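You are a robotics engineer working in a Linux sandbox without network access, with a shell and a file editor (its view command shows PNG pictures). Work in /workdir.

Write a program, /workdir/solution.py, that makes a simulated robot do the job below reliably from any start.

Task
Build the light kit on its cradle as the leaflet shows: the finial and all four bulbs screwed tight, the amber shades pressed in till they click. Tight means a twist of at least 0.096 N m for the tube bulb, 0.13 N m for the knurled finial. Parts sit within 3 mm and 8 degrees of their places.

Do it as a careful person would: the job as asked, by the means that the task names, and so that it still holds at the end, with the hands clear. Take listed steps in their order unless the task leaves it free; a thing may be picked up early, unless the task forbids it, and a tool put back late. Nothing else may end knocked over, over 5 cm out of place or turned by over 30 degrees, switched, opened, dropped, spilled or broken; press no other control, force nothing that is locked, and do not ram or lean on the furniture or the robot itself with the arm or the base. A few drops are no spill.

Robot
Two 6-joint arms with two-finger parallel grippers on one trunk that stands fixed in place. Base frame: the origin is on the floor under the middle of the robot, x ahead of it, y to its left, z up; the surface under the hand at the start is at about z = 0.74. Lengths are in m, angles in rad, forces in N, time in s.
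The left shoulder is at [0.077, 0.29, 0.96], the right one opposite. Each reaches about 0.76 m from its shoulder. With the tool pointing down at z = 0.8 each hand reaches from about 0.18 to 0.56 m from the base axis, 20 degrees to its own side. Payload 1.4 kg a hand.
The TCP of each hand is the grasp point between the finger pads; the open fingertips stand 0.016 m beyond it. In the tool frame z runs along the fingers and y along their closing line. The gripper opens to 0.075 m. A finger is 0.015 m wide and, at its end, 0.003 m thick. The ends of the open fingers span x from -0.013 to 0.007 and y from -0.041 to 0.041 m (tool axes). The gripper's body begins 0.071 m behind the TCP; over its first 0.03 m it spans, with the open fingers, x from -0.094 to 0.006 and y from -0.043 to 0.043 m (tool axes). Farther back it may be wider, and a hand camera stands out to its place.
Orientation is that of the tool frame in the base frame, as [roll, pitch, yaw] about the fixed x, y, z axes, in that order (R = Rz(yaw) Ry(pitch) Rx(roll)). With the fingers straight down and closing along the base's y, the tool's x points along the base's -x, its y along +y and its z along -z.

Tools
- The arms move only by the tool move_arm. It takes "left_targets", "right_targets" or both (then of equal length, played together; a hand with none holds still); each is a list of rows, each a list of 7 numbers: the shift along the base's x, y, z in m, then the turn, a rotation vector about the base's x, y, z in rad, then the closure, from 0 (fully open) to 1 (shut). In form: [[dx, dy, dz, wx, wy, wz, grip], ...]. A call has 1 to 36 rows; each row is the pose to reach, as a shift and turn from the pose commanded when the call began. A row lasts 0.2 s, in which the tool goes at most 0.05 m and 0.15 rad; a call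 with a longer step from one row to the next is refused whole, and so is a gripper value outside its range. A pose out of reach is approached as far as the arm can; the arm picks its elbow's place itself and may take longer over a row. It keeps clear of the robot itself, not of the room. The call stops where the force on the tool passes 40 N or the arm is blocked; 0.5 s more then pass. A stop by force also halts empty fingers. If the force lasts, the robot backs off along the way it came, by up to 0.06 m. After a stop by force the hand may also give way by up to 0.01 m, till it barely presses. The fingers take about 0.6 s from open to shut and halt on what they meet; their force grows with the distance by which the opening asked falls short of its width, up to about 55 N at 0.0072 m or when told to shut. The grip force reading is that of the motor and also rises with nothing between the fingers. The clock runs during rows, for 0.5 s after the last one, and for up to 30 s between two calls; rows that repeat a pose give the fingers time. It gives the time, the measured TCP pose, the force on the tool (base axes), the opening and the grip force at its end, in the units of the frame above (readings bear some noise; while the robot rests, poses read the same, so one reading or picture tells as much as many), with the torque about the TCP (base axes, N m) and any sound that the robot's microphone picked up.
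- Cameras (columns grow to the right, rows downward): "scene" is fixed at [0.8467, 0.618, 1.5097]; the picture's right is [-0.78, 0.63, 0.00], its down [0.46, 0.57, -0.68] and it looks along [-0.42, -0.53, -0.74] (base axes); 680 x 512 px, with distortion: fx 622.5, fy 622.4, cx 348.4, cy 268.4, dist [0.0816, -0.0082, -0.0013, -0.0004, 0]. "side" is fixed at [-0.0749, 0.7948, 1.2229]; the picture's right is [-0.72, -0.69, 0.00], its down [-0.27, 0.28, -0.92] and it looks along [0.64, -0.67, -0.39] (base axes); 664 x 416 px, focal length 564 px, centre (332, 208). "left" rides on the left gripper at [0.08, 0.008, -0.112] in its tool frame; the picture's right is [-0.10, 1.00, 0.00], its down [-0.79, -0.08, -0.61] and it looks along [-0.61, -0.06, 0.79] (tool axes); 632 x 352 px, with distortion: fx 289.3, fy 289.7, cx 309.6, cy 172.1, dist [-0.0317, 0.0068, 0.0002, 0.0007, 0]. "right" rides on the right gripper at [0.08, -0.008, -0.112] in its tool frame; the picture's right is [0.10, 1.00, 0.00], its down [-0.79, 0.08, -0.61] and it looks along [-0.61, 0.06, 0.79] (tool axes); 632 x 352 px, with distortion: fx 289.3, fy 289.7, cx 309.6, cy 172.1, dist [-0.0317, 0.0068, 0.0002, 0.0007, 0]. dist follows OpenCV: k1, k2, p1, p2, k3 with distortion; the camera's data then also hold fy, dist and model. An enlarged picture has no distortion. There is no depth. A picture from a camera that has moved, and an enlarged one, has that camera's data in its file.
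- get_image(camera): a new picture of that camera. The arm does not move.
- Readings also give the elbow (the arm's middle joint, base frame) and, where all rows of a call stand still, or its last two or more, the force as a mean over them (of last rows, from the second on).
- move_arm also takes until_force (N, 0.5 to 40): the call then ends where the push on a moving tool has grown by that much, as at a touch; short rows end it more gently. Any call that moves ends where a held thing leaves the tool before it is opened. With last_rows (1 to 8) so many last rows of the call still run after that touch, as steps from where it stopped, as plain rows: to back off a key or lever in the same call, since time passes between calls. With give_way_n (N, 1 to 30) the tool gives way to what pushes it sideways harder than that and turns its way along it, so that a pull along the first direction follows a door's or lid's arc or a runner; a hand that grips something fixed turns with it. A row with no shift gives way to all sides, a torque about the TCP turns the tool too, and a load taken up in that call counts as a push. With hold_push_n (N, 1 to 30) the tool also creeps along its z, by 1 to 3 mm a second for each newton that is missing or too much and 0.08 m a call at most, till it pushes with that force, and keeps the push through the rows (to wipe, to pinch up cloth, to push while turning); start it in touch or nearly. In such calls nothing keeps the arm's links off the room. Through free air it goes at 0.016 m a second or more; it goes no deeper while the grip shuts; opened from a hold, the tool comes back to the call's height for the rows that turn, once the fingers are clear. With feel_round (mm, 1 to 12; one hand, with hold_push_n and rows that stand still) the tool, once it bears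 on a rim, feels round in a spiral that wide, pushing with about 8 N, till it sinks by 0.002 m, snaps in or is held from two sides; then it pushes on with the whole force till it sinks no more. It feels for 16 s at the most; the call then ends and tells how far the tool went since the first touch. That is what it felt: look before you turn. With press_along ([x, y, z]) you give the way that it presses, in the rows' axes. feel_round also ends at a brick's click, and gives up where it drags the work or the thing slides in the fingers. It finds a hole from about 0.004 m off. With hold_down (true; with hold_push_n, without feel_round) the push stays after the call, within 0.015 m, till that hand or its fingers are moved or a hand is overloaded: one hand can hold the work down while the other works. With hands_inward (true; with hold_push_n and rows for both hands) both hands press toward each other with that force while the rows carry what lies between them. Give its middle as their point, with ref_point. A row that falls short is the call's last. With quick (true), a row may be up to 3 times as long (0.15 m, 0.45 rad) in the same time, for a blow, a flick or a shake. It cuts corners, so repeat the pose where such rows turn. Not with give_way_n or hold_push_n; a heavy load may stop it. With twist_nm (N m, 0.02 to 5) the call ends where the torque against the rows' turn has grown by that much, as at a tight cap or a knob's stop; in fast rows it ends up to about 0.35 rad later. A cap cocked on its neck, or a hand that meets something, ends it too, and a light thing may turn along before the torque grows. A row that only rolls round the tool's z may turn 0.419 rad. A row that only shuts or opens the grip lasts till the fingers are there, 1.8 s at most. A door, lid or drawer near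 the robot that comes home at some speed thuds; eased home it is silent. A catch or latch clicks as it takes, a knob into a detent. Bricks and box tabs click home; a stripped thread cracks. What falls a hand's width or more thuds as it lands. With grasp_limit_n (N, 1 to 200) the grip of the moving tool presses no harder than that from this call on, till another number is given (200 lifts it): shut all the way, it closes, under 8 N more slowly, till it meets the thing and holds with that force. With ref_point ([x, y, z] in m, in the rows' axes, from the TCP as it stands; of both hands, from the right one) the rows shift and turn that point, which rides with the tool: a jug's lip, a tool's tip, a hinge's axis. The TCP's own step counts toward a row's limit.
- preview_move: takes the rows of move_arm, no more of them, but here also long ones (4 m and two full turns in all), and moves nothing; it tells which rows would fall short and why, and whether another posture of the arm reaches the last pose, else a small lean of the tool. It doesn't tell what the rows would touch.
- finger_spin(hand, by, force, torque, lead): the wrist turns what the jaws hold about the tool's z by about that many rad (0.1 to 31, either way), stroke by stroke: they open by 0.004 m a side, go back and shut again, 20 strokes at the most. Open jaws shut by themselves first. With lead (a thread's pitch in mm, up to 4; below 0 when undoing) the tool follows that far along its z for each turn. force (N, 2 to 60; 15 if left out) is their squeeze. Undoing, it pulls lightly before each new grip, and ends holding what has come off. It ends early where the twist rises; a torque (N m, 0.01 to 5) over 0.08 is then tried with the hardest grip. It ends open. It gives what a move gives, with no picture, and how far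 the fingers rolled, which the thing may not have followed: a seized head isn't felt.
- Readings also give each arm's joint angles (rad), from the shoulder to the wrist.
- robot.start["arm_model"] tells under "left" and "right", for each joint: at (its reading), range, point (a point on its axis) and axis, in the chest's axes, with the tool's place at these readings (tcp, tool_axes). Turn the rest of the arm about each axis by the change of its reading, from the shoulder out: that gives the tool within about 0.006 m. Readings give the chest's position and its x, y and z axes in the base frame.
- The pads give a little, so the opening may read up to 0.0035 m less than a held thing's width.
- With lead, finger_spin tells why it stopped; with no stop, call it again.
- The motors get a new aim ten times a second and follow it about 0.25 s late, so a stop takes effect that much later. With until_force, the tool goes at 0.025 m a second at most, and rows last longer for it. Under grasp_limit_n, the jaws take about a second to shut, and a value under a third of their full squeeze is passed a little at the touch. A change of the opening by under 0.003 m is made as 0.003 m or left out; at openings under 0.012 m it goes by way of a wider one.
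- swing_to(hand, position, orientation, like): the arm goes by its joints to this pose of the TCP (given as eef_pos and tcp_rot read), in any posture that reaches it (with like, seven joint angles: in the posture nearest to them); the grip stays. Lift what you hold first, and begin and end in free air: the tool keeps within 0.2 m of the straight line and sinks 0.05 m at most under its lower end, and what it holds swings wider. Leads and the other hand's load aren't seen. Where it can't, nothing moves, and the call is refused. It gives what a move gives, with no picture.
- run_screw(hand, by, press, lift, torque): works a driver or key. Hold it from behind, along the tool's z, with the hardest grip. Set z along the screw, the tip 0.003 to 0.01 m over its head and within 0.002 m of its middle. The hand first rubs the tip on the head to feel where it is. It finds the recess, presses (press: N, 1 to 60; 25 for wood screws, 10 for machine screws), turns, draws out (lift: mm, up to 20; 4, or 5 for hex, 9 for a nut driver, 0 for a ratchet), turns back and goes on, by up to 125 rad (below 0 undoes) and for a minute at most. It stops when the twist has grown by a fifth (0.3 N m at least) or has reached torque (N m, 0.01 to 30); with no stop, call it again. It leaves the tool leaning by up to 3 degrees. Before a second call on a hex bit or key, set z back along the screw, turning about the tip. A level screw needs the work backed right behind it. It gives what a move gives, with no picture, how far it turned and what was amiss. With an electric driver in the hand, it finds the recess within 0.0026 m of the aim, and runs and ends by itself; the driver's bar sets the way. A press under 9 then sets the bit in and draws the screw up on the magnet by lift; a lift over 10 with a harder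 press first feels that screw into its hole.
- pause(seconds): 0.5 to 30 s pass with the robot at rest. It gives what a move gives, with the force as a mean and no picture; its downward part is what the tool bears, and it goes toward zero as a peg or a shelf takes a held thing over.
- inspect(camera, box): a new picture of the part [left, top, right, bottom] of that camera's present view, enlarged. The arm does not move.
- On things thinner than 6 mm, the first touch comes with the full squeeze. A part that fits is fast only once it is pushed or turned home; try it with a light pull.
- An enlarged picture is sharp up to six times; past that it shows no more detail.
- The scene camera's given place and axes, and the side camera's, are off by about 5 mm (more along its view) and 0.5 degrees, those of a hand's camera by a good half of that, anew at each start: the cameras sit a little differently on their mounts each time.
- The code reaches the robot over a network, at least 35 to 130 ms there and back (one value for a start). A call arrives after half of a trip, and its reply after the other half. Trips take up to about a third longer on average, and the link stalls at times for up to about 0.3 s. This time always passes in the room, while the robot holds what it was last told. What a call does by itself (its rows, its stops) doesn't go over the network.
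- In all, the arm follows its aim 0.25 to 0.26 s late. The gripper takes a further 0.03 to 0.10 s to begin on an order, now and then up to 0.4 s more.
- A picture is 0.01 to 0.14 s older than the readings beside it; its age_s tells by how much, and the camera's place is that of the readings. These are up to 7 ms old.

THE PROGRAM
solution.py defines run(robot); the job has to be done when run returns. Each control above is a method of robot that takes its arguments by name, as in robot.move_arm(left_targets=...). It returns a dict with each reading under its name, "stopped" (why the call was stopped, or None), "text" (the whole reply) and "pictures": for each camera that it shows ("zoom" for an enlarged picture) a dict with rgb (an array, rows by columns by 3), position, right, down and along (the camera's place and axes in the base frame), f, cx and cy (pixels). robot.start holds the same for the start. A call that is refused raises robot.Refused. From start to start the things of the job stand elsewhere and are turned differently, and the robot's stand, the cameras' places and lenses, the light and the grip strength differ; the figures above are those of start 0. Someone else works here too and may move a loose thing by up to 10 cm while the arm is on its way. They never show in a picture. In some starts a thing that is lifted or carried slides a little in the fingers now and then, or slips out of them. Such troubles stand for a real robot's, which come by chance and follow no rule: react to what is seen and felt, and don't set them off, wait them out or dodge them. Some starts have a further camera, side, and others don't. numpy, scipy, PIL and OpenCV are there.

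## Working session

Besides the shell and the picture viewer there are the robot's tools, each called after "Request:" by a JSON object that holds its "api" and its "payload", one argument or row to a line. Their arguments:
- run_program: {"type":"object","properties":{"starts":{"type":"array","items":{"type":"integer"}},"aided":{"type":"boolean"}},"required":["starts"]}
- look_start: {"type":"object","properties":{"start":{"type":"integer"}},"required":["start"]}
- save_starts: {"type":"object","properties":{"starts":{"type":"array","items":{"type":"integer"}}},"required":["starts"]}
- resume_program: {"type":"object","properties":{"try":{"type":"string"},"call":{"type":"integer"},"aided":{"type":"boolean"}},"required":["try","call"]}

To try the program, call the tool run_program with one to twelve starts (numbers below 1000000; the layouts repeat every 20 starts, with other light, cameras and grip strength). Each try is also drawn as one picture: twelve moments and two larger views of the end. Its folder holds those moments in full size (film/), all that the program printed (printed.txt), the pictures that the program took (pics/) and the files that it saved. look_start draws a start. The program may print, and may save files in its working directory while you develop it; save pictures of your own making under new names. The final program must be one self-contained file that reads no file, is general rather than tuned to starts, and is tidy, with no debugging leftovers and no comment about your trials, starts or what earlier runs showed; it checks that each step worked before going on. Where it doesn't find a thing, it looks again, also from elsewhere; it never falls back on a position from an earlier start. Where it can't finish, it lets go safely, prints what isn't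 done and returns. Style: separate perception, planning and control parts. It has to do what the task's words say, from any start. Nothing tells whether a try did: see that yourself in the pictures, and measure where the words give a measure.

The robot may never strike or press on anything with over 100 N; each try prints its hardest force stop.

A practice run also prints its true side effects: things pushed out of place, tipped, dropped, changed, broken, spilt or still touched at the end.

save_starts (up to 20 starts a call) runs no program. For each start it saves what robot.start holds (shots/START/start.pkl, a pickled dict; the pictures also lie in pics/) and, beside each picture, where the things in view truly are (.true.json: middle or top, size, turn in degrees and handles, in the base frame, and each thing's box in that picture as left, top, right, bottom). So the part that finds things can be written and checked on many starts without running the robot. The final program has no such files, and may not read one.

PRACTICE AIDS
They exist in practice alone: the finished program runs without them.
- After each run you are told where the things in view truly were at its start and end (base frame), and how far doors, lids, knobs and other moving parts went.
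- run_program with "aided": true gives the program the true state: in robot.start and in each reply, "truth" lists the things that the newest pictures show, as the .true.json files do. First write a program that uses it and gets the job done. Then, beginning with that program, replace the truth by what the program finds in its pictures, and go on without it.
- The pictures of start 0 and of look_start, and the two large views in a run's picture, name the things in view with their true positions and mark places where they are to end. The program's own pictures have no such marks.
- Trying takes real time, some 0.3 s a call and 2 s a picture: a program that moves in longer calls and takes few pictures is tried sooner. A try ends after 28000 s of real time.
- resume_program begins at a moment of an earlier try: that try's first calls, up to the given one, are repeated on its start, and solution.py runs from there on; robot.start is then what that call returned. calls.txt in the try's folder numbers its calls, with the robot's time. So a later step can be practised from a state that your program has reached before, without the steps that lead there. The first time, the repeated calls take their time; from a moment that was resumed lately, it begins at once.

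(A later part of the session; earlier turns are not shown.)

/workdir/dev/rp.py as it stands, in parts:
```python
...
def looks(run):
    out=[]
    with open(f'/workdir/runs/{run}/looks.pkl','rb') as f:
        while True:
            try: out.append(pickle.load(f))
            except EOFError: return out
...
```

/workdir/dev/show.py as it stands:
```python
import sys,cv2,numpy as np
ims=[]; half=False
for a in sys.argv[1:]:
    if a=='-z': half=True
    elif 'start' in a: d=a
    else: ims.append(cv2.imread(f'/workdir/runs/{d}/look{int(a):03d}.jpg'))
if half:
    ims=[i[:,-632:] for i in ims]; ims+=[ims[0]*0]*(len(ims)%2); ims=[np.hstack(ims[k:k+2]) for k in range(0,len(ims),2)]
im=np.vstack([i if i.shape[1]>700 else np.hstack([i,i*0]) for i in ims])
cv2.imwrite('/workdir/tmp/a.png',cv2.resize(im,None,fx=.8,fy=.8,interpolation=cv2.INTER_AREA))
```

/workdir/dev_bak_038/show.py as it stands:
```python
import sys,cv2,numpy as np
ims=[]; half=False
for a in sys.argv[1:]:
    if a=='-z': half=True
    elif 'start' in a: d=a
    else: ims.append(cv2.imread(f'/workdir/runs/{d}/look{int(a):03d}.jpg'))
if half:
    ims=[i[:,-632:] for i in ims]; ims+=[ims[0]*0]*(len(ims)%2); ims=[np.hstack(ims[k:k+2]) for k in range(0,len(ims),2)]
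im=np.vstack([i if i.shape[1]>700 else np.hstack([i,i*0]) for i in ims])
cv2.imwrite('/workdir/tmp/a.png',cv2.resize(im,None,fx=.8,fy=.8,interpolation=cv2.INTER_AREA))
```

```bash
cd /workdir; sed -n 122,235p runs/038_start105/log.txt | cut -c1-190
```

```text
z 88.3 sup 0.85
[269 377s] l 24 rows [  0.4   -2.47 106.49] F [-1.7  1.1 -2.5] T [ 0.01  0.03 -0.14] w 20.2 g 58 {'twist_nm': 0.14} stopped in row 3 (left hand): the torque grew by the amount asked; the com
0.10 0.26 0.41 [272 380s] stroke 14.0 twist 0.41 0.41 w 20.2 z 88.3 sup 0.86
Done: finial
[277 388s] checkpoint 
[277 388s] PLAN far right cup right [  70. -270.] c1.23 h8 l45 b14 30/45 40/45 [15. 75.]
[281 399s] look 67 right 1531 pts 0.08 sleeve0.19 sleeve0.09 cup0.00 shade0.00 shade0.07 shade0.16
[281 399s] ASTRAY
[283 399s] look 68 right 1527 pts 0.08 sleeve0.11 cup0.04 shade0.00 shade0.12 sleeve0.18 sleeve0.15
[283 399s] ASTRAY
[285 399s] look 69 right 1520 pts 0.11 sleeve0.10 cup0.14 shade0.00 shade0.15 sleeve0.08 sleeve0.20
[285 399s] ASTRAY
[297 408s] look 70 right 1825 pts 0.08 sleeve0.08 sleeve0.02 cup0.00 shade0.12 shade0.16 sleeve0.00 bulb0.00 cup0.00 shade0.11
[297 408s] ASTRAY
[299 408s] look 71 right 1821 pts 0.09 sleeve0.17 sleeve0.02 cup0.00 shade0.22 shade0.16 sleeve0.16 bulb0.00 cup0.00 shade0.19
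[299 408s] ASTRAY
[301 408s] look 72 right 1810 pts 0.09 sleeve0.12 sleeve0.10 cup0.00 shade0.13 bulb0.00 cup0.00 shade0.14
[301 408s] ASTRAY
[304 414s] look 73 right 1953 pts 0.12 sleeve0.09 cup0.02 shade0.03 bulb0.00 bulb0.00 shade0.00 sleeve0.00 sleeve0.19 shade0.07 bulb0.05 cup0.10 cup0.00 cup0.02 shade0.01
[304 414s] ASTRAY
[306 414s] look 74 right 1978 pts 0.22 sleeve0.15 cup0.03 bulb0.00 bulb0.02 shade0.12 sleeve0.09 sleeve0.23 shade0.03 cup0.09 cup0.04 cup0.09 shade0.05 bulb0.05
[306 414s] ASTRAY
[308 414s] mount [ 0.08 -2.38  2.05  0.82  5.24  1.22]
[311 421s] look 76 right 1380 pts 0.46 cup0.04
[312 421s] audit cup [  70.25 -270.03    0.07] sup 0.04 score 0.05
[312 421s] unseen #76 cup [  70.3 -270.     0.1] tilt [-0.  0.] sup 0.04
Setback: the cup isn't where it should be
[313 421s] checkpoint setback
[317 427s] rivals 3 3 0.48
[318 427s]    rival cup [  69. -320.    0.] [0. 0. 1.] 0.86 0.92
[318 427s]    rival cup [  41. -324.   29.] [0.99 0.16 0.  ] 0.18 0.77
[318 427s]    rival cup [  69. -320.   13.] [ 0. -0. -1.] 0.83 0.83
[318 427s]    lean cup [  68. -321.    1.] [ 0.   -0.01  1.  ] 0.85 0.93
[318 427s]    lean cup [  68. -321.   14.] [-0.    0.01 -1.  ] 0.82 0.83
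[318 427s]    rival cup [  69. -320.    0.] [0. 0. 1.] 0.86 0.92
[318 427s]    rival cup [  69. -320.   13.] [ 0.  0. -1.] 0.83 0.83
[318 427s]    fitted #78 cup [  68.9 -320.6   -0.2] tilt [-0. -0.] sup 0.72
[318 427s] missing []
[318 427s] PLAN far right cup left [ -20. -180.] c1.76 h8 l40 b13 -10/40 -20/40 [-60. -15.]
[322 443s] look 79 left 1090 pts 0.05 cup0.12 bulb0.06 bulb0.23 bulb0.02 cup0.01
[322 443s] ASTRAY
[323 443s] SURPRISE 7 [-56 -12] [23.06 23.89]
[323 443s] JUMP cup 0.13>0.09 [ 1. -8.  0.  0.  0.  0.]
[324 443s] look 80 left 1245 pts 0.11 cup0.19 bulb0.05 bulb0.07 cup0.01 cup0.03
[324 443s] ASTRAY
[325 443s] JUMP cup 0.28>0.11 [-8.  8.  0.  0.  0.  0.]
[326 443s] seen #81 cup [ -20.2 -178.6    0.3] tilt [0.1 0.1] sup 0.70
[332 450s] seen #82 cup [ -19.9 -180.     0.2] tilt [-0.   0.1] sup 0.78
[332 450s] line [ -5.92  -6.13  -9.22   5.28   3.21 -29.49]
Setback: the left hand is off its line
[333 450s] checkpoint setback
[335 454s] PLAN far right cup left [ -20. -180.] c1.69 h8 l40 b13 -10/40 -20/40 [-70. -15.]
[337 455s] JUMP cup 0.42>0.36 [-3.  0.  0.  0.  0.  0.]
[338 455s] seen #83 cup [ -19.8 -180.     0.2] tilt [-0.1  0. ] sup 0.78
[342 459s] seen #84 cup [ -19.7 -180.     0.2] tilt [-0.2  0. ] sup 0.68
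[342 459s] line [ 1.71  0.23  0.07 -3.22 -5.52  2.33]
[351 467s] held #85 cup [ -20.3 -175.9   34.5] tilt [ 0.8 -0.5] sup 0.72
[359 475s] over #87 cup [ 73.9 -73.7  89.5] tilt [0.4 0. ] sup 0.73
[360 478s] l 5 rows [ 64.66 -70.8   64.11] F [-0.7 -0.6  0.4] T [-0.03  0.02  0.02] w 56.4 g 16 {'until_force': 4} stopped in row 5 (left hand): the force on the tool changed by as much as w
[360 478s] down #87 cup [ 75.2 -74.6  46.4] tilt [-0.4 -0.2] sup 0.73
[364 480s] seen #88 cup [ 74.4 -74.7  46.3] tilt [ 0.6 -0.2] sup 0.73
Done: far right cup
[364 480s] checkpoint 
[364 480s] PLAN far left cup left [ -20. -270.] c2.02 h8 l40 b13 -85/40 20/40 [15. 55.]
[366 485s] JUMP cup 0.45>0.36 [ 0. -3.  0.  0.  0.  0.]
[367 485s] seen #89 cup [ -20.2 -271.1   -0.1] tilt [-0.1  0. ] sup 0.80
[370 488s] moving 1.608044710074416
[372 488s] seen #90 cup [ -19.8 -270.8    0. ] tilt [-0.1  0.1] sup 0.84
[372 488s] line [-1.5   2.23 -3.65  2.85 -1.35 -0.36]
[381 496s] held #91 cup [ -23.2 -271.    32.3] tilt [0.5 0. ] sup 0.76
[383 502s] moving 1.5853055636593432
[389 506s] over #93 cup [74.6 74.3 89.8] tilt [-0.1 -0. ] sup 0.71
[391 510s] down #93 cup [78.3 74.7 45.2] tilt [-0.8  0.2] sup 0.71
[395 512s] seen #94 cup [75.1 73.5 45.7] tilt [0.2 0.1] sup 0.68
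Done: far left cup
[395 512s] checkpoint 
[395 512s] PLAN near right cup right [  68. -321.] c0.54 h8 l20 b12 15/20 50/20 [  5. 100.]
[398 521s] SURPRISE 10 [-16  12] [6.42 5.35]
[399 521s] look 95 right 789 pts 0.11 cup0.06 cup0.03
[400 521s] audit cup [  70.24 -179.94    0.08] sup 0.06 score 0.09
[401 521s] audit cup [  68.23 -321.16    0.56] sup 0.03 score 0.08
[401 521s] unseen #95 cup [  68.2 -321.2    0.6] tilt [-0.  0.] sup 0.03
Setback: the cup isn't where it should be
[402 521s] checkpoint setback
[406 528s] rivals 2 2 0.53
[407 528s]    rival cup [  71. -181.    0.] [0. 0. 1.] 0.92 0.88
[407 528s]    rival cup [  70. -181.   13.] [ 0.  0. -1.] 0.85 0.78
[407 528s]    lean cup [  69. -182.    3.] [-0.02  0.01  1.  ] 0.81 0.89
[407 528s]    lean cup [  69. -181.   14.] [ 0.02 -0.02 -1.  ] 0.83 0.79
[407 528s]    rival cup [  71. -181.    0.] [0. 0. 1.] 0.91 0.88
[407 528s]    rival cup [  71. -181.   13.] [ 0.  0. -1.] 0.85 0.78
[407 528s]    fitted #97 cup [  70.2 -180.9   -0.1] tilt [0. 0.] sup 0.78
[407 528s] rivals 2 2 0.50
[408 528s]    rival cup [  70. -323.    0.] [0. 0. 1.] 0.89 0.87
[408 528s]    rival cup [  69. -323.   13.] [ 0. -0. -1.] 0.85 0.78
[408 528s]    lean cup [  69. -322.    1.] [ 0.01 -0.01  1.  ] 0.90 0.87
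[408 528s]    lean cup [  66. -322.   17.] [-0.   -0.02 -1.  ] 0.79 0.79
[408 528s]    rival cup [  70. -323.    0.] [0. 0. 1.] 0.89 0.87
[408 528s]    rival cup [  70. -323.   13.] [ 0.  0. -1.] 0.85 0.78
[408 528s]    fitted #98 cup [  69.1 -321.1   -0.2] tilt [-0. -0.] sup 0.75
[408 528s] missing []
[408 528s] PLAN near right cup right [  69. -321.] c0.76 h8 l30 b13 15/30 45/30 [ 0. 90.]
[411 542s] seen #99 cup [  69.4 -320.6   -0.2] tilt [-0. -0.] sup 0.70
[415 545s] seen #100 cup [  69.6 -320.3   -0.2] tilt [-0.   0.1] sup 0.59
[415 545s] line [ 0.65  1.21 -0.13 -1.22 -5.91  0.69]
[420 550s] held #101 cup [  64.3 -323.2   30.2] tilt [1.8 0.5] sup 0.57
[427 558s] over #103 cup [-74.3 -73.5  89.3] tilt [ 0.1 -0.3] sup 0.62
[428 562s] r 5 rows [-77.16 -76.88  63.91] F [-0.7  0.1  1.1] T [-0.01 -0.02  0.  ] w 56.9 g 16 {'until_force': 4} stopped in row 5 (right hand): the force on the tool changed by as much as 
[428 562s] down #103 cup [-73.3 -72.6  46. ] tilt [-0.1 -0.4] sup 0.62
[432 564s] seen #104 cup [-74.5 -73.2  45.9] tilt [ 0.2 -0.1] sup 0.66
Done: near right cup
[432 564s] checkpoint 
[432 564s] PLAN board[ -23. -141.    0.][0. 0. 1.] right [  70. -180.] c1.31 h8 l40 b13 35/40 90/40 [ 85. 105.]
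[435 569s] seen #105 cup [  70.5 -179.6    0. ] tilt [ 0. -0.] sup 0.78
```

```bash
cd /workdir; for s in 97 99 101 102 104 105 106 107 108 109 110 111; do echo $s $(grep -c ASTRAY runs/038_start$s/log.txt) $(grep -c SURPRISE runs/038_start$s/log.txt) $(grep -c "PLAN.* right \[" runs/038_start$s/log.txt); done; grep -n "def best_shift" -A22 dev/s3_vision.py; grep -n "def viewpoint" -A25 dev/s5_plan.py
```

```text
97 0 0 2
99 0 0 1
101 0 0 1
102 0 0 1
104 0 0 2
105 10 3 4
106 0 0 2
107 0 0 2
108 0 0 2
109 0 0 1
110 0 0 1
111 0 0 2
278:def best_shift(view, outline, doubt):
279-    """The shift in the picture that lays the outline best on edges; `doubt` is the shift's covariance in pixels.
280-
281-    A shift far beyond that doubt is taken only where it is much better.
282-    """
283-    gx, gy = (cv2.Sobel(view.smooth, cv2.CV_32F, *d, scale=1 / 8) for d in ((1, 0), (0, 1)))
284-    reach = 2 * int(np.clip(1.5 * np.sqrt(doubt.diagonal().max()), 30, 80))
285-    stride = reach // 30
286-    pad = ((reach, reach), (reach, reach), (0, 0))
287-    gx, gy = (np.pad(cv2.blur(g, (stride + 1, stride + 1)) * (stride + 1) ** 0.5, pad) for g in (gx, gy))
288-    total = 0
289-    for k in np.linspace(0, len(outline) - 1, min(len(outline), 400)).astype(int):
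290-        u, v = np.round(outline.pixels[k]).astype(int)
291-        window = np.s_[v:v + 2 * reach + 1:stride, u:u + 2 * reach + 1:stride]
292-        change = gx[window] * outline.normals[k, 0] + gy[window] * outline.normals[k, 1]
293-        total = total + np.clip(change @ unit(outline.step[k]) if outline.known[k] else 0.5 * norm(change), -4, 8)
294-    shifts = np.stack(np.meshgrid(*[np.arange(-reach, reach + 1, stride)] * 2), -1).reshape(-1, 2)
295-    unlikely = ((shifts @ np.linalg.inv(doubt + np.eye(2) * stride ** 2)) * shifts).sum(1)
296-    return shifts[np.argmax(total.ravel() * np.maximum(np.exp(-unlikely / 30), 0.6))]
297-
298-
299-def pixel_rays(view):
300-    """The rays of every second pixel, and a function that spreads a value for each of them over the picture."""
460:def viewpoint(arm, spot, swing=0.0):
461-    """A pose, high over everything, from which the hand's camera sees a spot on the ground; or None."""
462-    outward = spot - arm.shoulder
463-    for margin, back, lean in itertools.product((0.2, 0.1), (0, 0.05, 0.1, 0.2), np.arange(0, 26, 5) * DEG):
464-        axes = hand_axes(np.arctan2(outward[1], outward[0]) + swing, lean)
465-        place = spot - axes @ (-0.07, 0, 0.22) - back * unit(outward * (1, 1, 0))
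466-        tool = pose(axes, np.r_[place[:2], 0.21])
467-        if joint_room(arm, tool[None])[0] > margin:
468-            return tool
469-    return None
```

```bash
cd /workdir; python3 dev/show.py 038_start105 67 69 70 73 74 75; cat dev/rp.py; cat dev/t88.py
```

```text
"""offline replay of looks"""
from lib import *
import glob
def looks(run):
    out=[]
    with open(f'/workdir/runs/{run}/looks.pkl','rb') as f:
        while True:
            try: out.append(pickle.load(f))
            except EOFError: return out
@functools.cache
def pics(run):
    calls=[int(l.split()[0]) for l in open(f'/workdir/runs/{run}/calls.txt') if l[0].isdigit() and l.split()[3] in('get_image','inspect')]
    files=sorted((f for f in glob.glob(f'/workdir/runs/{run}/pics/*.png') if not f.split('/')[-1].startswith('000')),key=lambda f:int(f.split('/')[-1].split('_')[0]))
    return dict(zip(calls[::-1],files[::-1]))
def view_of(run,call,cam=None,first=0):
    p=pics(run)[call]
    d=json.load(open(p[:-4]+'.json')); d['rgb']=cv2.imread(p)[:,:,::-1]; v=View(d)
    if cam is not None: v.pose=cam
    return v
def world(L):
    solids=[Solid(k,T) for k,T,_,_ in L['things']]; covers=[hand_cover(*h) for h in L['hands']]
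    return solids,Board(L['board']),lambda v,p:np.any([c(v,p) for c in covers],0)
class Replay:
    """a robot that hands out recorded pictures; set .calls to the call before the next picture"""
    def __init__(s,run,job):
        s.run=run; s.scene=job.scene; s.calls=0; s.time=0; job.scene.robot=s; DEV.robot=s; DEV.images=False
    def pic(s,call):
        p=pics(s.run)[call]; d=json.load(open(p[:-4]+'.json')); d['rgb']=cv2.imread(p)[:,:,::-1]; return d
    def goto(s,arm,call,opening):
        tool=View(s.pic(call)).pose@inv(arm.given_mount); arm.opening=opening
        arm.joints.read(arm.linkage.inverse(tool[None])[0][0],tool); s.calls=call-1
    def get_image(s,**k): s.calls+=1; return dict(pictures=dict(a=s.pic(s.calls)))
    inspect=get_image
from rp import *
run='036_start97'
print(sorted(os.path.basename(p) for p in glob.glob(f'../runs/{run}/ck*.pkl')))
DEV.robot=None
job=DEV.load(f'../runs/{run}/ck0260.pkl'); sc=job.scene; arm=sc.arms['left']
class Same(Replay):
    def get_image(s,**k): return dict(pictures=dict(a=s.pic(s.c)))
    def inspect(s,**k): return dict(pictures=dict(a=s.pic(s.c+1)))
r=Same(run,job); os.chdir('/workdir/tmp'); DEV.verbose=2
for L in looks(run):
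    if L['n'] in (61,62,66,75):
        r.c=L['calls'][0]; r.goto(arm,r.c,L['hands'][0][1])
        sc.look(arm,sc.things[0] if len(L['calls'])==2 else None); print(L['n'],sc.astray,gap(job.scene.base.pose,pose(p=(-.523,-.16,-.749)))*1000)
```

View /workdir/tmp/a.png

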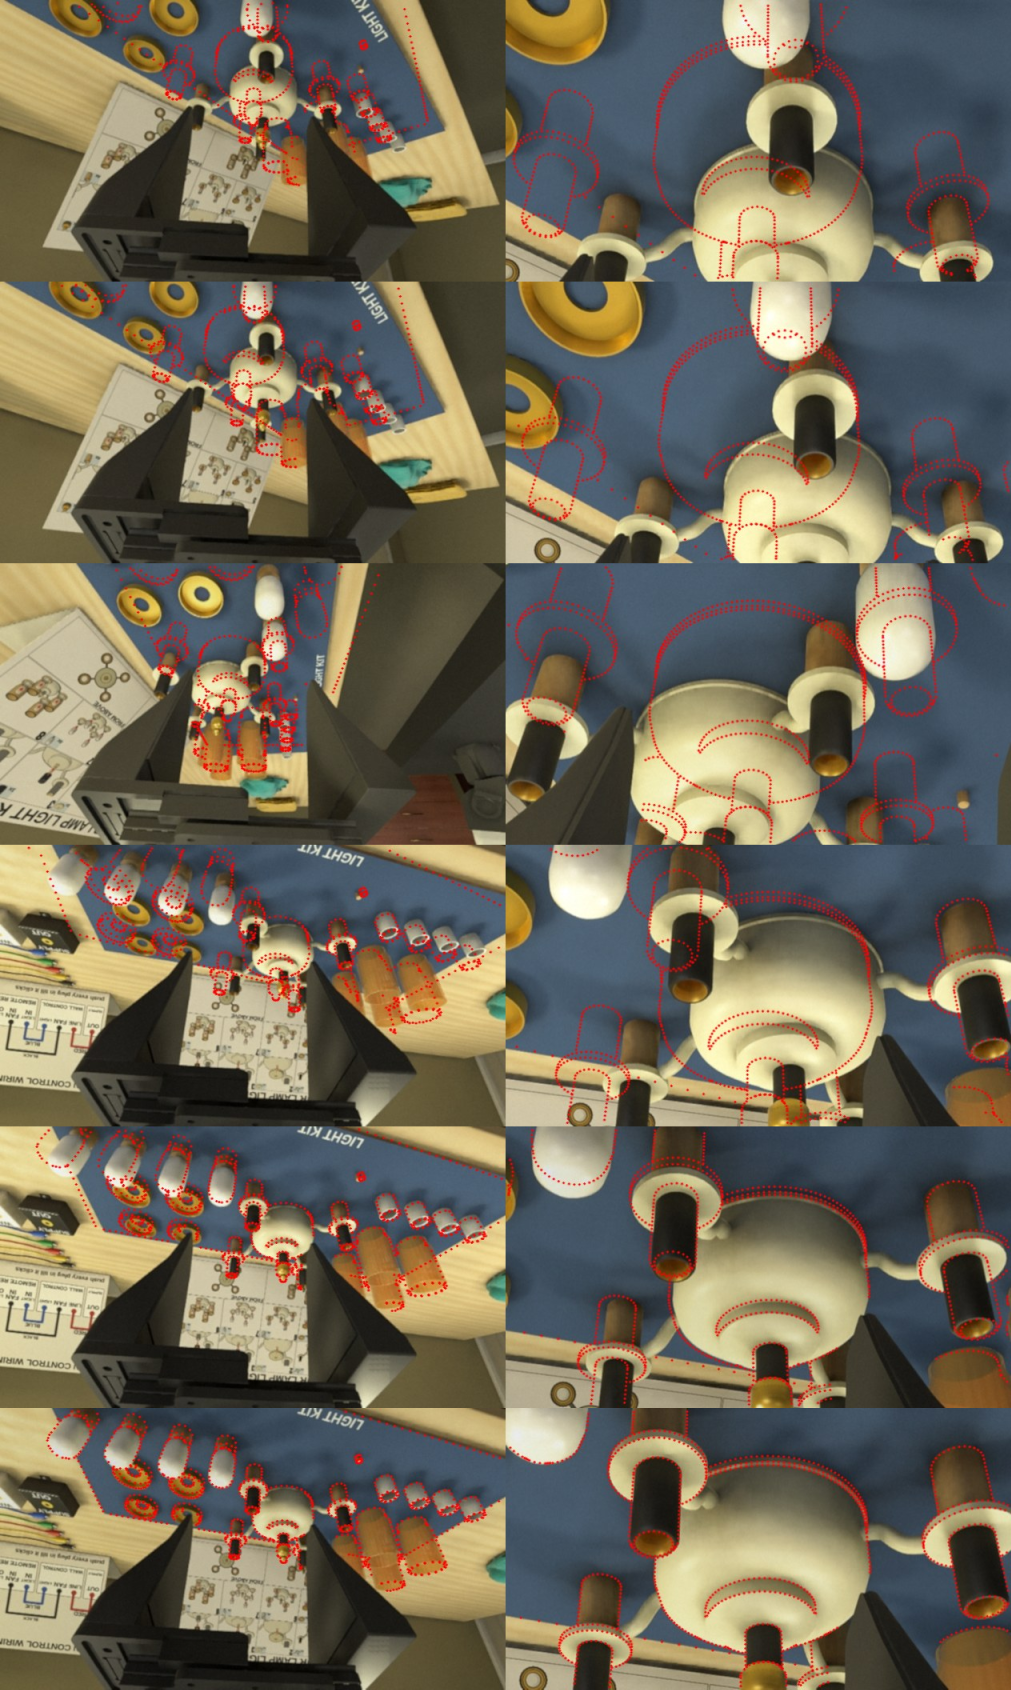

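```bash
cd /workdir; sed -n 1,277p dev/s3_vision.py
```

```text
# ============================================================================
# Perception: pictures and outlines
# ============================================================================


class View:
    """One picture with its lens; `pose` is that of the camera (x right, y down, z along)."""

    def __init__(self, picture):
        self.rgb = np.asarray(picture["rgb"], np.float32)
        self.smooth = cv2.GaussianBlur(self.rgb, (0, 0), 0.8)
        self.size = np.array(self.rgb.shape[1::-1])
        self.f = np.array([picture["f"], picture.get("fy") or picture["f"]])
        self.centre = np.array([picture["cx"], picture["cy"]]) - 0.5
        dist = picture.get("dist")
        self.dist = np.zeros(5) if dist is None else np.asarray(dist, float)
        axes = np.array([picture["right"], picture["down"], picture["along"]], float).T
        self.pose = pose(nearest_rotation(axes), picture["position"])

    @property
    def eye(self):
        return self.pose[:3, 3]

    def local(self, points):
        return (points - self.eye) @ self.pose[:3, :3]

    def project(self, points):
        """Pixels of points; what lies behind or far beside the camera falls far outside."""
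        p = self.local(np.asarray(points))
        x, y = (np.clip(p[..., k] / np.maximum(p[..., 2], 1e-6), -2, 2) for k in (0, 1))
        k1, k2, p1, p2, k3 = self.dist
        r2 = x * x + y * y
        scale = 1 + r2 * (k1 + r2 * (k2 + r2 * k3))
        return np.stack([x * scale + 2 * p1 * x * y + p2 * (r2 + 2 * x * x),
                         y * scale + 2 * p2 * x * y + p1 * (r2 + 2 * y * y)], -1) * self.f + self.centre

    def rays(self, pixels):
        flat = ((np.asarray(pixels, float) - self.centre) / self.f).reshape(-1, 1, 2)
        if self.dist.any():
            flat = cv2.undistortPoints(flat, np.eye(3), self.dist)
        return unit(np.c_[flat[:, 0], np.ones(len(flat))]) @ self.pose[:3, :3].T

    def inside(self, pixels, margin=3):
        return ((pixels > margin) & (pixels < self.size - 1 - margin)).all(-1)

    def colours(self, pixels):
        """Interpolated colours at an array of pixels (rows x columns x 2)."""
        return cv2.remap(self.smooth, pixels.astype(np.float32), None, cv2.INTER_LINEAR,
                         borderMode=cv2.BORDER_REPLICATE)

    def pull(self, points, normals):
        """How many pixels each point goes along its picture normal per metre along the base's axes."""
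        base = self.project(points)
        return np.stack([((self.project(points + 1e-5 * axis) - base) * normals).sum(1) / 1e-5
                         for axis in np.eye(3)], 1)


class Solid:
    """A shape at a pose."""

    def __init__(self, kind, at):
        self.kind, self.shape, self.pose = kind, SHAPES[kind], at

    @property
    def foot(self):
        return self.pose[:3, 3]

    @property
    def axis(self):
        return self.pose[:3, 2]

    @property
    def middle(self):
        return self.foot + self.axis * self.shape.height / 2

    @property
    def upright(self):
        return self.axis[2] > 0.99

    @property
    def plumb(self):
        """Whether it is upright or upside down."""
        return abs(self.axis[2]) > 0.99

    @property
    def bound(self):
        return np.hypot(self.shape.radius, self.shape.height / 2)

    @property
    def points(self):
        """Points on the rings of its profile."""
        around = np.arange(16) * np.pi / 8
        return carry(self.pose, np.vstack([np.c_[r * np.cos(around), r * np.sin(around), z + 0 * around]
                                           for r, z in zip(self.shape.r, self.shape.z)]))

    def contour(self, view, spacing):
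        """Outline points and tangents, about `spacing` pixels apart."""
        step = spacing * norm(self.middle - view.eye) / view.f[0]
        points, tangents = self.shape.contour(carry(inv(self.pose), view.eye), step)
        return carry(self.pose, points), tangents @ self.pose[:3, :3].T

    def trace(self, eye, rays):
        """Where rays enter the solid: their indices, distances (per band) and the colours met first."""
        to_middle = self.middle - eye
        near = np.flatnonzero(to_middle @ to_middle - np.maximum(rays @ to_middle, 0) ** 2 < self.bound ** 2)
        start, ways = carry(inv(self.pose), eye), rays[near] @ self.pose[:3, :3]
        t = self.shape.crossings(start, ways)
        hit = np.isfinite(t).any(1)
        near, ways, t = near[hit], ways[hit], t[hit]
        band = t.argmin(1)
        outward = unit((start + ways * t.min(1)[:, None]) * (1, 1, 0))
        normal = self.shape.normal[band]
        facing_up = normal[:, 0] * (outward @ self.pose[2, :3]) + normal[:, 1] * self.pose[2, 2]
        return near, t, self.shape.paint[band] * (0.62 + 0.38 * facing_up)[:, None]


class Board:
    """The blue board that carries the cradle; its pose is that of the kit."""
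    kind = "board"

    def __init__(self, at):
        self.pose = at

    def contour(self, view, spacing):
        points, tangents = [], []
        for a, b in zip(BOARD, np.roll(BOARD, -1, axis=0)):
            share = np.linspace(0.02, 0.98, int(norm(b - a) / 0.012))[:, None]
            points.append(np.c_[a + share * (b - a), 0 * share])
            tangents.append(np.tile(np.r_[unit(b - a), 0], (len(share), 1)))
        return carry(self.pose, np.vstack(points)), np.vstack(tangents) @ self.pose[:3, :3].T

    def covers(self, points, margin=0.0):
        local = carry(inv(self.pose), points)[..., :2]
        return ((local > BOARD.min(0) - margin) & (local < BOARD.max(0) + margin)).all(-1)

    def level(self, spots):
        """The height of what lies under some spots."""
        return np.where(self.covers(spots), 0, TABLE)


def ground_points(eye, rays, board):
    """Where rays meet the level of the board."""
    return eye + rays * (board.pose[2, 3] - eye[2]) / np.minimum(rays[:, 2:], -1e-6)


def paint_rays(eye, rays, solids, board):
    """Distance to the first opaque solid, the colour to expect, and how sure that is, from -2 to 2."""
    ground = ground_points(eye, rays, board)
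    colour = np.where(board.covers(ground)[:, None], COLOURS["board"], COLOURS["table"])
    sure = np.select([board.covers(ground), board.covers(ground, 0.02)], [2, 1], -2)
    depth = np.full(len(rays), np.inf)
    for solid in sorted(solids, key=lambda s: s.shape.clear):
        index, t, paint = solid.trace(eye, rays)
        if solid.shape.clear:
            kept = 0.5 ** (t < depth[index, None]).sum(1)[:, None]
            colour[index] = colour[index] * kept + (paint + COLOURS["amber"]) / 2 * (1 - kept)
            sure[index] = np.minimum(sure[index], 1)
        else:
            front = t.min(1, initial=np.inf) < depth[index]
            index = index[front]
            depth[index], colour[index] = t[front].min(1, initial=np.inf), paint[front]
            sure[index] = not solid.shape.shiny
    return depth, colour, sure


def hand_cover(tool, opening, margin=1.5 * MM):
    """A function that tells which points a hand at pose `tool` hides from a view."""
    blocks = [PALM_BLOCK] + [on_finger(b, side, opening) for b in FINGER_BLOCKS for side in (-1, 1)]
    faces = [ConvexHull(block).equations for block in blocks]

    def hidden(view, points):
        eye, points = carry(inv(tool), view.eye), carry(inv(tool), points)
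        covered = np.zeros(len(points), bool)
        for face in faces:
            outside, rate = face[:, :3] @ eye + face[:, 3] - margin, (points - eye) @ face[:, :3].T
            t = -outside / np.where(rate == 0, 1e-12, rate)
            covered |= np.where(rate < 0, t, 0).max(1) < np.where(rate >= 0, t, 1).min(1).clip(max=1)
        return covered

    return hidden


@dataclass
class Outline:
    """Visible edge points of some bodies in one view."""
    owner: np.ndarray       # index of the body
    points: np.ndarray
    pixels: np.ndarray
    normals: np.ndarray     # in the picture
    before: np.ndarray      # expected colour on the side from which the normal comes
    step: np.ndarray        # expected change of colour along the normal
    known: np.ndarray       # whether that change can be foreseen

    def __getitem__(self, keep):
        return Outline(*(value[keep] for value in vars(self).values()))

    def __len__(self):
        return len(self.owner)


def predict_outline(view, bodies, solids, board, hidden=None, spacing=6.0, margin=3):
    """The edges of `bodies` that neither `solids` nor the function `hidden` cover up."""
    owner, points, tangents = [np.zeros(0, int)], [np.zeros((0, 3))], [np.zeros((0, 3))]
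    for index, body in enumerate(bodies):
        if isinstance(body, Solid):
            reach = 1.5 * body.bound * view.f[0] / max(view.local(body.middle)[2], 0.01)
            if not view.inside(view.project(body.middle), margin - reach):
                continue
        p, t = body.contour(view, spacing)
        owner.append(np.full(len(p), index))
        points.append(p)
        tangents.append(t)
    owner, points, tangents = np.concatenate(owner), np.vstack(points), np.vstack(tangents)
    pixels = view.project(points)
    along = (view.project(points + 1e-4 * tangents) - pixels) * norm(points - view.eye)[:, None] / (1e-4 * view.f[0])
    keep = view.inside(pixels, margin) & (norm(along) > 0.15)
    if hidden is not None:
        keep[keep] = ~hidden(view, points[keep])
    owner, points, pixels, normals = owner[keep], points[keep], pixels[keep], unit(along[keep])[:, ::-1] * (1, -1)
    if not len(owner):
        return Outline(owner, points, pixels, normals, points, points, owner > 0)
    rays = view.rays(np.vstack([pixels, pixels - 1.5 * normals, pixels + 1.5 * normals]))
    depth, colour, sure = (x.reshape(3, len(owner), *x.shape[1:]) for x in paint_rays(view.eye, rays, solids, board))
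    outline = Outline(owner, points, pixels, normals, colour[1], colour[2] - colour[1], sure[1] + sure[2] >= 2)
    return outline[(depth[0] > norm(points - view.eye) - 2 * MM) & (norm(outline.step) > 35)]


def finger_outline(view, tool, opening):
    """The straight edges of the dark fingers of a hand at pose `tool`."""
    points, tangents, within = [], [], []
    for side, (index, count) in itertools.product((-1, 1), enumerate((12, 14, 16 * (opening > 0.04), 3))):
        a, b, inner = carry(tool, on_finger(FINGER_EDGES[index], side, opening))
        points += list(np.linspace(a, b, count))
        tangents += [unit(b - a)] * count
        within += [inner] * count
    points, count = np.array(points), len(points)
    pixels = view.project(points)
    normals = unit(view.project(points + 1e-4 * np.array(tangents)) - pixels)[:, ::-1] * (1, -1)
    normals *= np.sign(((pixels - view.project(within)) * normals).sum(1))[:, None]
    outline = Outline(np.zeros(count, int), points, pixels, normals, *np.ones((2, count, 3)), np.ones(count, bool))
    return outline[view.inside(pixels)]


def darkness(view, outline, shifts):
    """How well the picture shows something dark within the outline, after each of a stack of shifts."""
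    pixels = view.project(outline.points + shifts[:, None])
    inner, outer = (view.colours(pixels + side * outline.normals).max(2) for side in (-2, 2))
    return np.clip((outer - inner) / (outer + inner + 20), -0.1, 0.4).sum(1)


def edge_strength(view, outline, reach):
    """How like the expected edge the picture is at whole-pixel offsets -reach..reach along the normals."""
    offsets = np.arange(-reach - 1, reach + 2)
    line = outline.pixels[:, None] + offsets[:, None] * outline.normals[:, None]
    side = 1.5 * (outline.normals[:, ::-1] * (-1, 1))[:, None]
    colours = (view.colours(line - side) + view.colours(line) + view.colours(line + side)) / 3
    change = (colours[:, 2:] - colours[:, :-2]) / 2
    signed = (change * unit(outline.step)[:, None]).sum(2)
    return np.where(outline.known[:, None], signed - 0.5 * np.sqrt(np.maximum(norm(change) ** 2 - signed ** 2, 0)),
                    0.7 * norm(change))


def find_edges(view, outline, reach):
    """Offset along the normal to the best edge within each point's reach, and a weight from 0 (none) to 1."""
    widest = int(np.ceil(reach.max()))
    strength = edge_strength(view, outline, widest + 1)
    before, here, after = strength[:, :-2], strength[:, 1:-1], strength[:, 2:]
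    offsets = np.arange(-widest, widest + 1)
    share = np.abs(offsets) / np.ceil(reach)[:, None]
    merit = ((here >= before) & (here > after) & (share <= 1)) * np.sqrt(np.maximum(here, 0)) * np.exp(-share ** 2)
    best = np.arange(len(outline)), merit.argmax(1)
    a, b, c = before[best], here[best], after[best]
    offset = offsets[best[1]] + np.clip(0.5 * (a - c) / np.minimum(a - 2 * b + c, -1e-6), -0.5, 0.5)
    return offset, np.clip((b - 2.5) / 6, 0, 1) * (merit[best] > 0)
```

```bash
cd /workdir; cat dev/ed.py dev/build.py; nproc; ls runs/038_start105/ck*.pkl | head -30; du -sh runs; df -h /workdir | tail -1
```

```text
F=dict(a='s1_base.py',m='s2_models.py',v='s3_vision.py',b='s4_belief.py',p='s5_plan.py',c='s6_control.py',j='s7_job.py',k='devkit.py')
def sub(key, old, new):
    path='/workdir/dev/'+F[key]; s=open(path).read(); assert s.count(old)==1, (path, s.count(old), old); open(path,'w').write(s.replace(old,new))
def cut(key, start, end, new):
    """replace from start up to (not including) end"""
    path='/workdir/dev/'+F[key]; s=open(path).read(); assert s.count(start)==1, (path, s.count(start), start)
    i=s.index(start); j=s.index(end,i+1) if end else len(s); open(path,'w').write(s[:i]+new+s[j:])
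import glob,sys,re,os
os.chdir(os.path.dirname(os.path.abspath(__file__)))
def build(extra=None,final=False,out='../solution.py'):
    src=''.join(open(f).read() for f in sorted(glob.glob('s[0-9]_*.py')))
    if final: src=''.join(l for l in src.splitlines(True) if not l.rstrip().endswith('# DEV'))
    for e in extra or []: src+='\n\n'+open(e).read()
    open(out,'w').write(src.rstrip()+'\n')
if __name__=='__main__':
    a=sys.argv[1:]
    build(['devkit.py'],out='lib.py')
    if a==['final']: build(final=True)
    elif a: build(['devkit.py']+[x for x in a if x!='dev'])
2
runs/038_start105/ck0089.pkl
runs/038_start105/ck0115.pkl
runs/038_start105/ck0277.pkl
runs/038_start105/ck0313.pkl
runs/038_start105/ck0333.pkl
runs/038_start105/ck0364.pkl
runs/038_start105/ck0395.pkl
runs/038_start105/ck0402.pkl
runs/038_start105/ck0432.pkl
runs/038_start105/ck0489.pkl
runs/038_start105/ck0514.pkl
runs/038_start105/ck0541.pkl
runs/038_start105/ck0567.pkl
runs/038_start105/ck0595.pkl
runs/038_start105/ck0734.pkl
runs/038_start105/ck0861.pkl
runs/038_start105/ck0957.pkl
runs/038_start105/ck1071.pkl
runs/038_start105/ck1137.pkl
runs/038_start105/ck1189.pkl
runs/038_start105/ck1235.pkl
runs/038_start105/ck1284.pkl
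7.5G	runs
/dev/vda        252G  9.0G   73G  12% /
```

```bash
cd /workdir/dev; cat > t91.py <<'E'
from rp import *
rows=[]
for run in sorted(os.path.basename(p) for p in glob.glob('../runs/03[68]_start*')):
    if not os.path.exists(f'../runs/{run}/looks.pkl'): continue
    for L in looks(run):
        s=[t[3] for t in L['things'] if t[3]>=0 and not t[2]]
        rows.append((run,L['n'],len(s),np.mean(s) if s else np.nan,len(L['calls'])))
n=np.array([r[2] for r in rows]); m=np.array([r[3] for r in rows]); c=np.array([r[4] for r in rows])
for lo,hi in((1,2),(3,5),(6,9),(10,99)):
    k=(n>=lo)&(n<=hi)&(c==2); print(lo,hi,k.sum(),np.percentile(m[k],[0.5,1,2,5,25,50,90]) if k.any() else '')
for r in rows:
    if r[3]<0.38 and r[4]==2 and not r[0].endswith(('036_start97','038_start105')): print(r)
E
python3 t91.py
```

```text
1 2 223 [0.18 0.48 0.55 0.59 0.67 0.74 0.92]
3 5 489 [0.13 0.15 0.18 0.28 0.47 0.73 0.86]
6 9 1208 [0.37 0.41 0.46 0.52 0.65 0.72 0.84]
10 99 2772 [0.18 0.39 0.47 0.53 0.65 0.74 0.82]
('036_start100', 204, 4, np.float64(0.27374288332284846), 2)
('036_start100', 205, 4, np.float64(0.25476360951930277), 2)
('036_start100', 206, 4, np.float64(0.2382678837340371), 2)
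('036_start100', 207, 4, np.float64(0.21480115097064117), 2)
('036_start100', 208, 4, np.float64(0.37516451304501125), 2)
('036_start100', 210, 5, np.float64(0.3585582132355094), 2)
('036_start100', 211, 5, np.float64(0.3679254299395507), 2)
('036_start102', 50, 13, np.float64(0.36820388280089056), 2)
('036_start102', 92, 7, np.float64(0.37336998801895344), 2)
('036_start102', 138, 7, np.float64(0.33767421457166513), 2)
('036_start102', 190, 4, np.float64(0.28189257382820215), 2)
('036_start102', 191, 4, np.float64(0.2985252044720513), 2)
('036_start103', 201, 6, np.float64(0.3226091928133146), 2)
('036_start103', 204, 3, np.float64(0.36218808578462197), 2)
('036_start103', 223, 7, np.float64(0.3175094034993285), 2)
('036_start103', 241, 7, np.float64(0.3573752936402999), 2)
('036_start92', 44, 13, np.float64(0.16453652299047805), 2)
('036_start92', 83, 2, np.float64(0.13774269236512532), 2)
('036_start92', 183, 4, np.float64(0.25035337519306633), 2)
('036_start92', 184, 4, np.float64(0.31292532578220766), 2)
('036_start92', 188, 5, np.float64(0.36214347044298306), 2)
('036_start93', 191, 3, np.float64(0.34863085927796317), 2)
('036_start93', 192, 3, np.float64(0.36159860106707137), 2)
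('036_start94', 196, 3, np.float64(0.12151303431324294), 2)
('036_start94', 197, 4, np.float64(0.28889692344704804), 2)
('036_start94', 198, 5, np.float64(0.37669175950339123), 2)
('036_start94', 201, 5, np.float64(0.340581693415243), 2)
('036_start96', 47, 14, np.float64(0.1770603561879422), 2)
('036_start96', 202, 4, np.float64(0.3221130038170145), 2)
('036_start96', 203, 4, np.float64(0.31874566175325303), 2)
('036_start96', 204, 5, np.float64(0.3728315318926688), 2)
('036_start96', 205, 4, np.float64(0.1755625948518211), 2)
('036_start96', 209, 5, np.float64(0.34724808086446857), 2)
('036_start98', 213, 3, np.float64(0.25613364421748325), 2)
('036_start98', 214, 3, np.float64(0.25082928492493733), 2)
('036_start98', 215, 4, np.float64(0.27721252599215446), 2)
('036_start98', 216, 3, np.float64(0.2773437183640172), 2)
('036_start98', 220, 4, np.float64(0.3717482070406705), 2)
('038_start101', 190, 5, np.float64(0.3764791233508232), 2)
('038_start102', 138, 7, np.float64(0.3679831272567348), 2)
('038_start102', 141, 18, np.float64(0.37417940344521006), 2)
('038_start102', 187, 1, np.float64(0.06963715553283692), 2)
('038_start102', 188, 4, np.float64(0.3339455423768145), 2)
('038_start102', 189, 4, np.float64(0.3372270253264126), 2)
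('038_start102', 190, 5, np.float64(0.36286959643230265), 2)
('038_start102', 193, 5, np.float64(0.36385547080249675), 2)
('038_start104', 192, 4, np.float64(0.25772316636843073), 2)
('038_start104', 193, 4, np.float64(0.29236994075738776), 2)
('038_start104', 194, 4, np.float64(0.3383255715015481), 2)
('038_start104', 195, 4, np.float64(0.2739327245496633), 2)
('038_start104', 196, 4, np.float64(0.3434229752247449), 2)
('038_start104', 199, 5, np.float64(0.3476022509821392), 2)
('038_start106', 205, 4, np.float64(0.3734183908172272), 2)
('038_start106', 206, 4, np.float64(0.31755760808413763), 2)
('038_start106', 207, 5, np.float64(0.36696354124239444), 2)
('038_start107', 193, 4, np.float64(0.13017274507170323), 2)
('038_start107', 194, 4, np.float64(0.14685195712894372), 2)
('038_start107', 195, 5, np.float64(0.3586381276504584), 2)
('038_start107', 197, 5, np.float64(0.3793000163140331), 2)
('038_start108', 198, 3, np.float64(0.3374854338626749), 2)
('038_start108', 199, 3, np.float64(0.09178943123685068), 2)
('038_start108', 200, 4, np.float64(0.36143690100141984), 2)
('038_start108', 202, 5, np.float64(0.3688444080449279), 2)
('038_start108', 203, 4, np.float64(0.31918961688565395), 2)
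('038_start109', 185, 3, np.float64(0.14309934758427606), 2)
('038_start109', 186, 4, np.float64(0.25241537884378495), 2)
('038_start109', 187, 4, np.float64(0.26574286022568383), 2)
('038_start109', 189, 5, np.float64(0.3424620821233896), 2)
('038_start109', 190, 5, np.float64(0.28845681302761983), 2)
('038_start110', 46, 11, np.float64(0.3404629334121841), 2)
('038_start110', 201, 4, np.float64(0.3448490282467445), 2)
('038_start110', 202, 4, np.float64(0.3534428312744766), 2)
('038_start111', 186, 4, np.float64(0.1533595641223184), 2)
('038_start111', 187, 4, np.float64(0.17736568115338458), 2)
('038_start111', 188, 4, np.float64(0.17918089235871212), 2)
('038_start111', 189, 4, np.float64(0.3190780616425727), 2)
('038_start111', 190, 4, np.float64(0.3103795343376997), 2)
('038_start111', 192, 5, np.float64(0.37611729294785345), 2)
('038_start97', 202, 3, np.float64(0.2666547433524283), 2)
('038_start97', 203, 4, np.float64(0.3286321721029263), 2)
('038_start97', 204, 4, np.float64(0.2786839703306926), 2)
('038_start97', 205, 4, np.float64(0.34920282362257343), 2)
('038_start97', 209, 5, np.float64(0.35770255442850557), 2)
('038_start99', 187, 3, np.float64(0.133385003885939), 2)
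('038_start99', 188, 4, np.float64(0.1737333061394049), 2)
('038_start99', 189, 4, np.float64(0.35346171758265266), 2)
('038_start99', 191, 4, np.float64(0.2503908010668482), 2)
```

```bash
cd /workdir; python3 - <<'E'
import cv2,numpy as np
L=[('038_start107',193),('038_start107',194),('038_start99',188),('036_start92',44),('036_start92',83),('038_start110',46)]
ims=[cv2.imread(f'runs/{r}/look{n:03d}.jpg') for r,n in L]
cv2.imwrite('tmp/a.png',cv2.resize(np.vstack(ims),None,fx=.8,fy=.8,interpolation=cv2.INTER_AREA))
E
```

```text
(no output)
```

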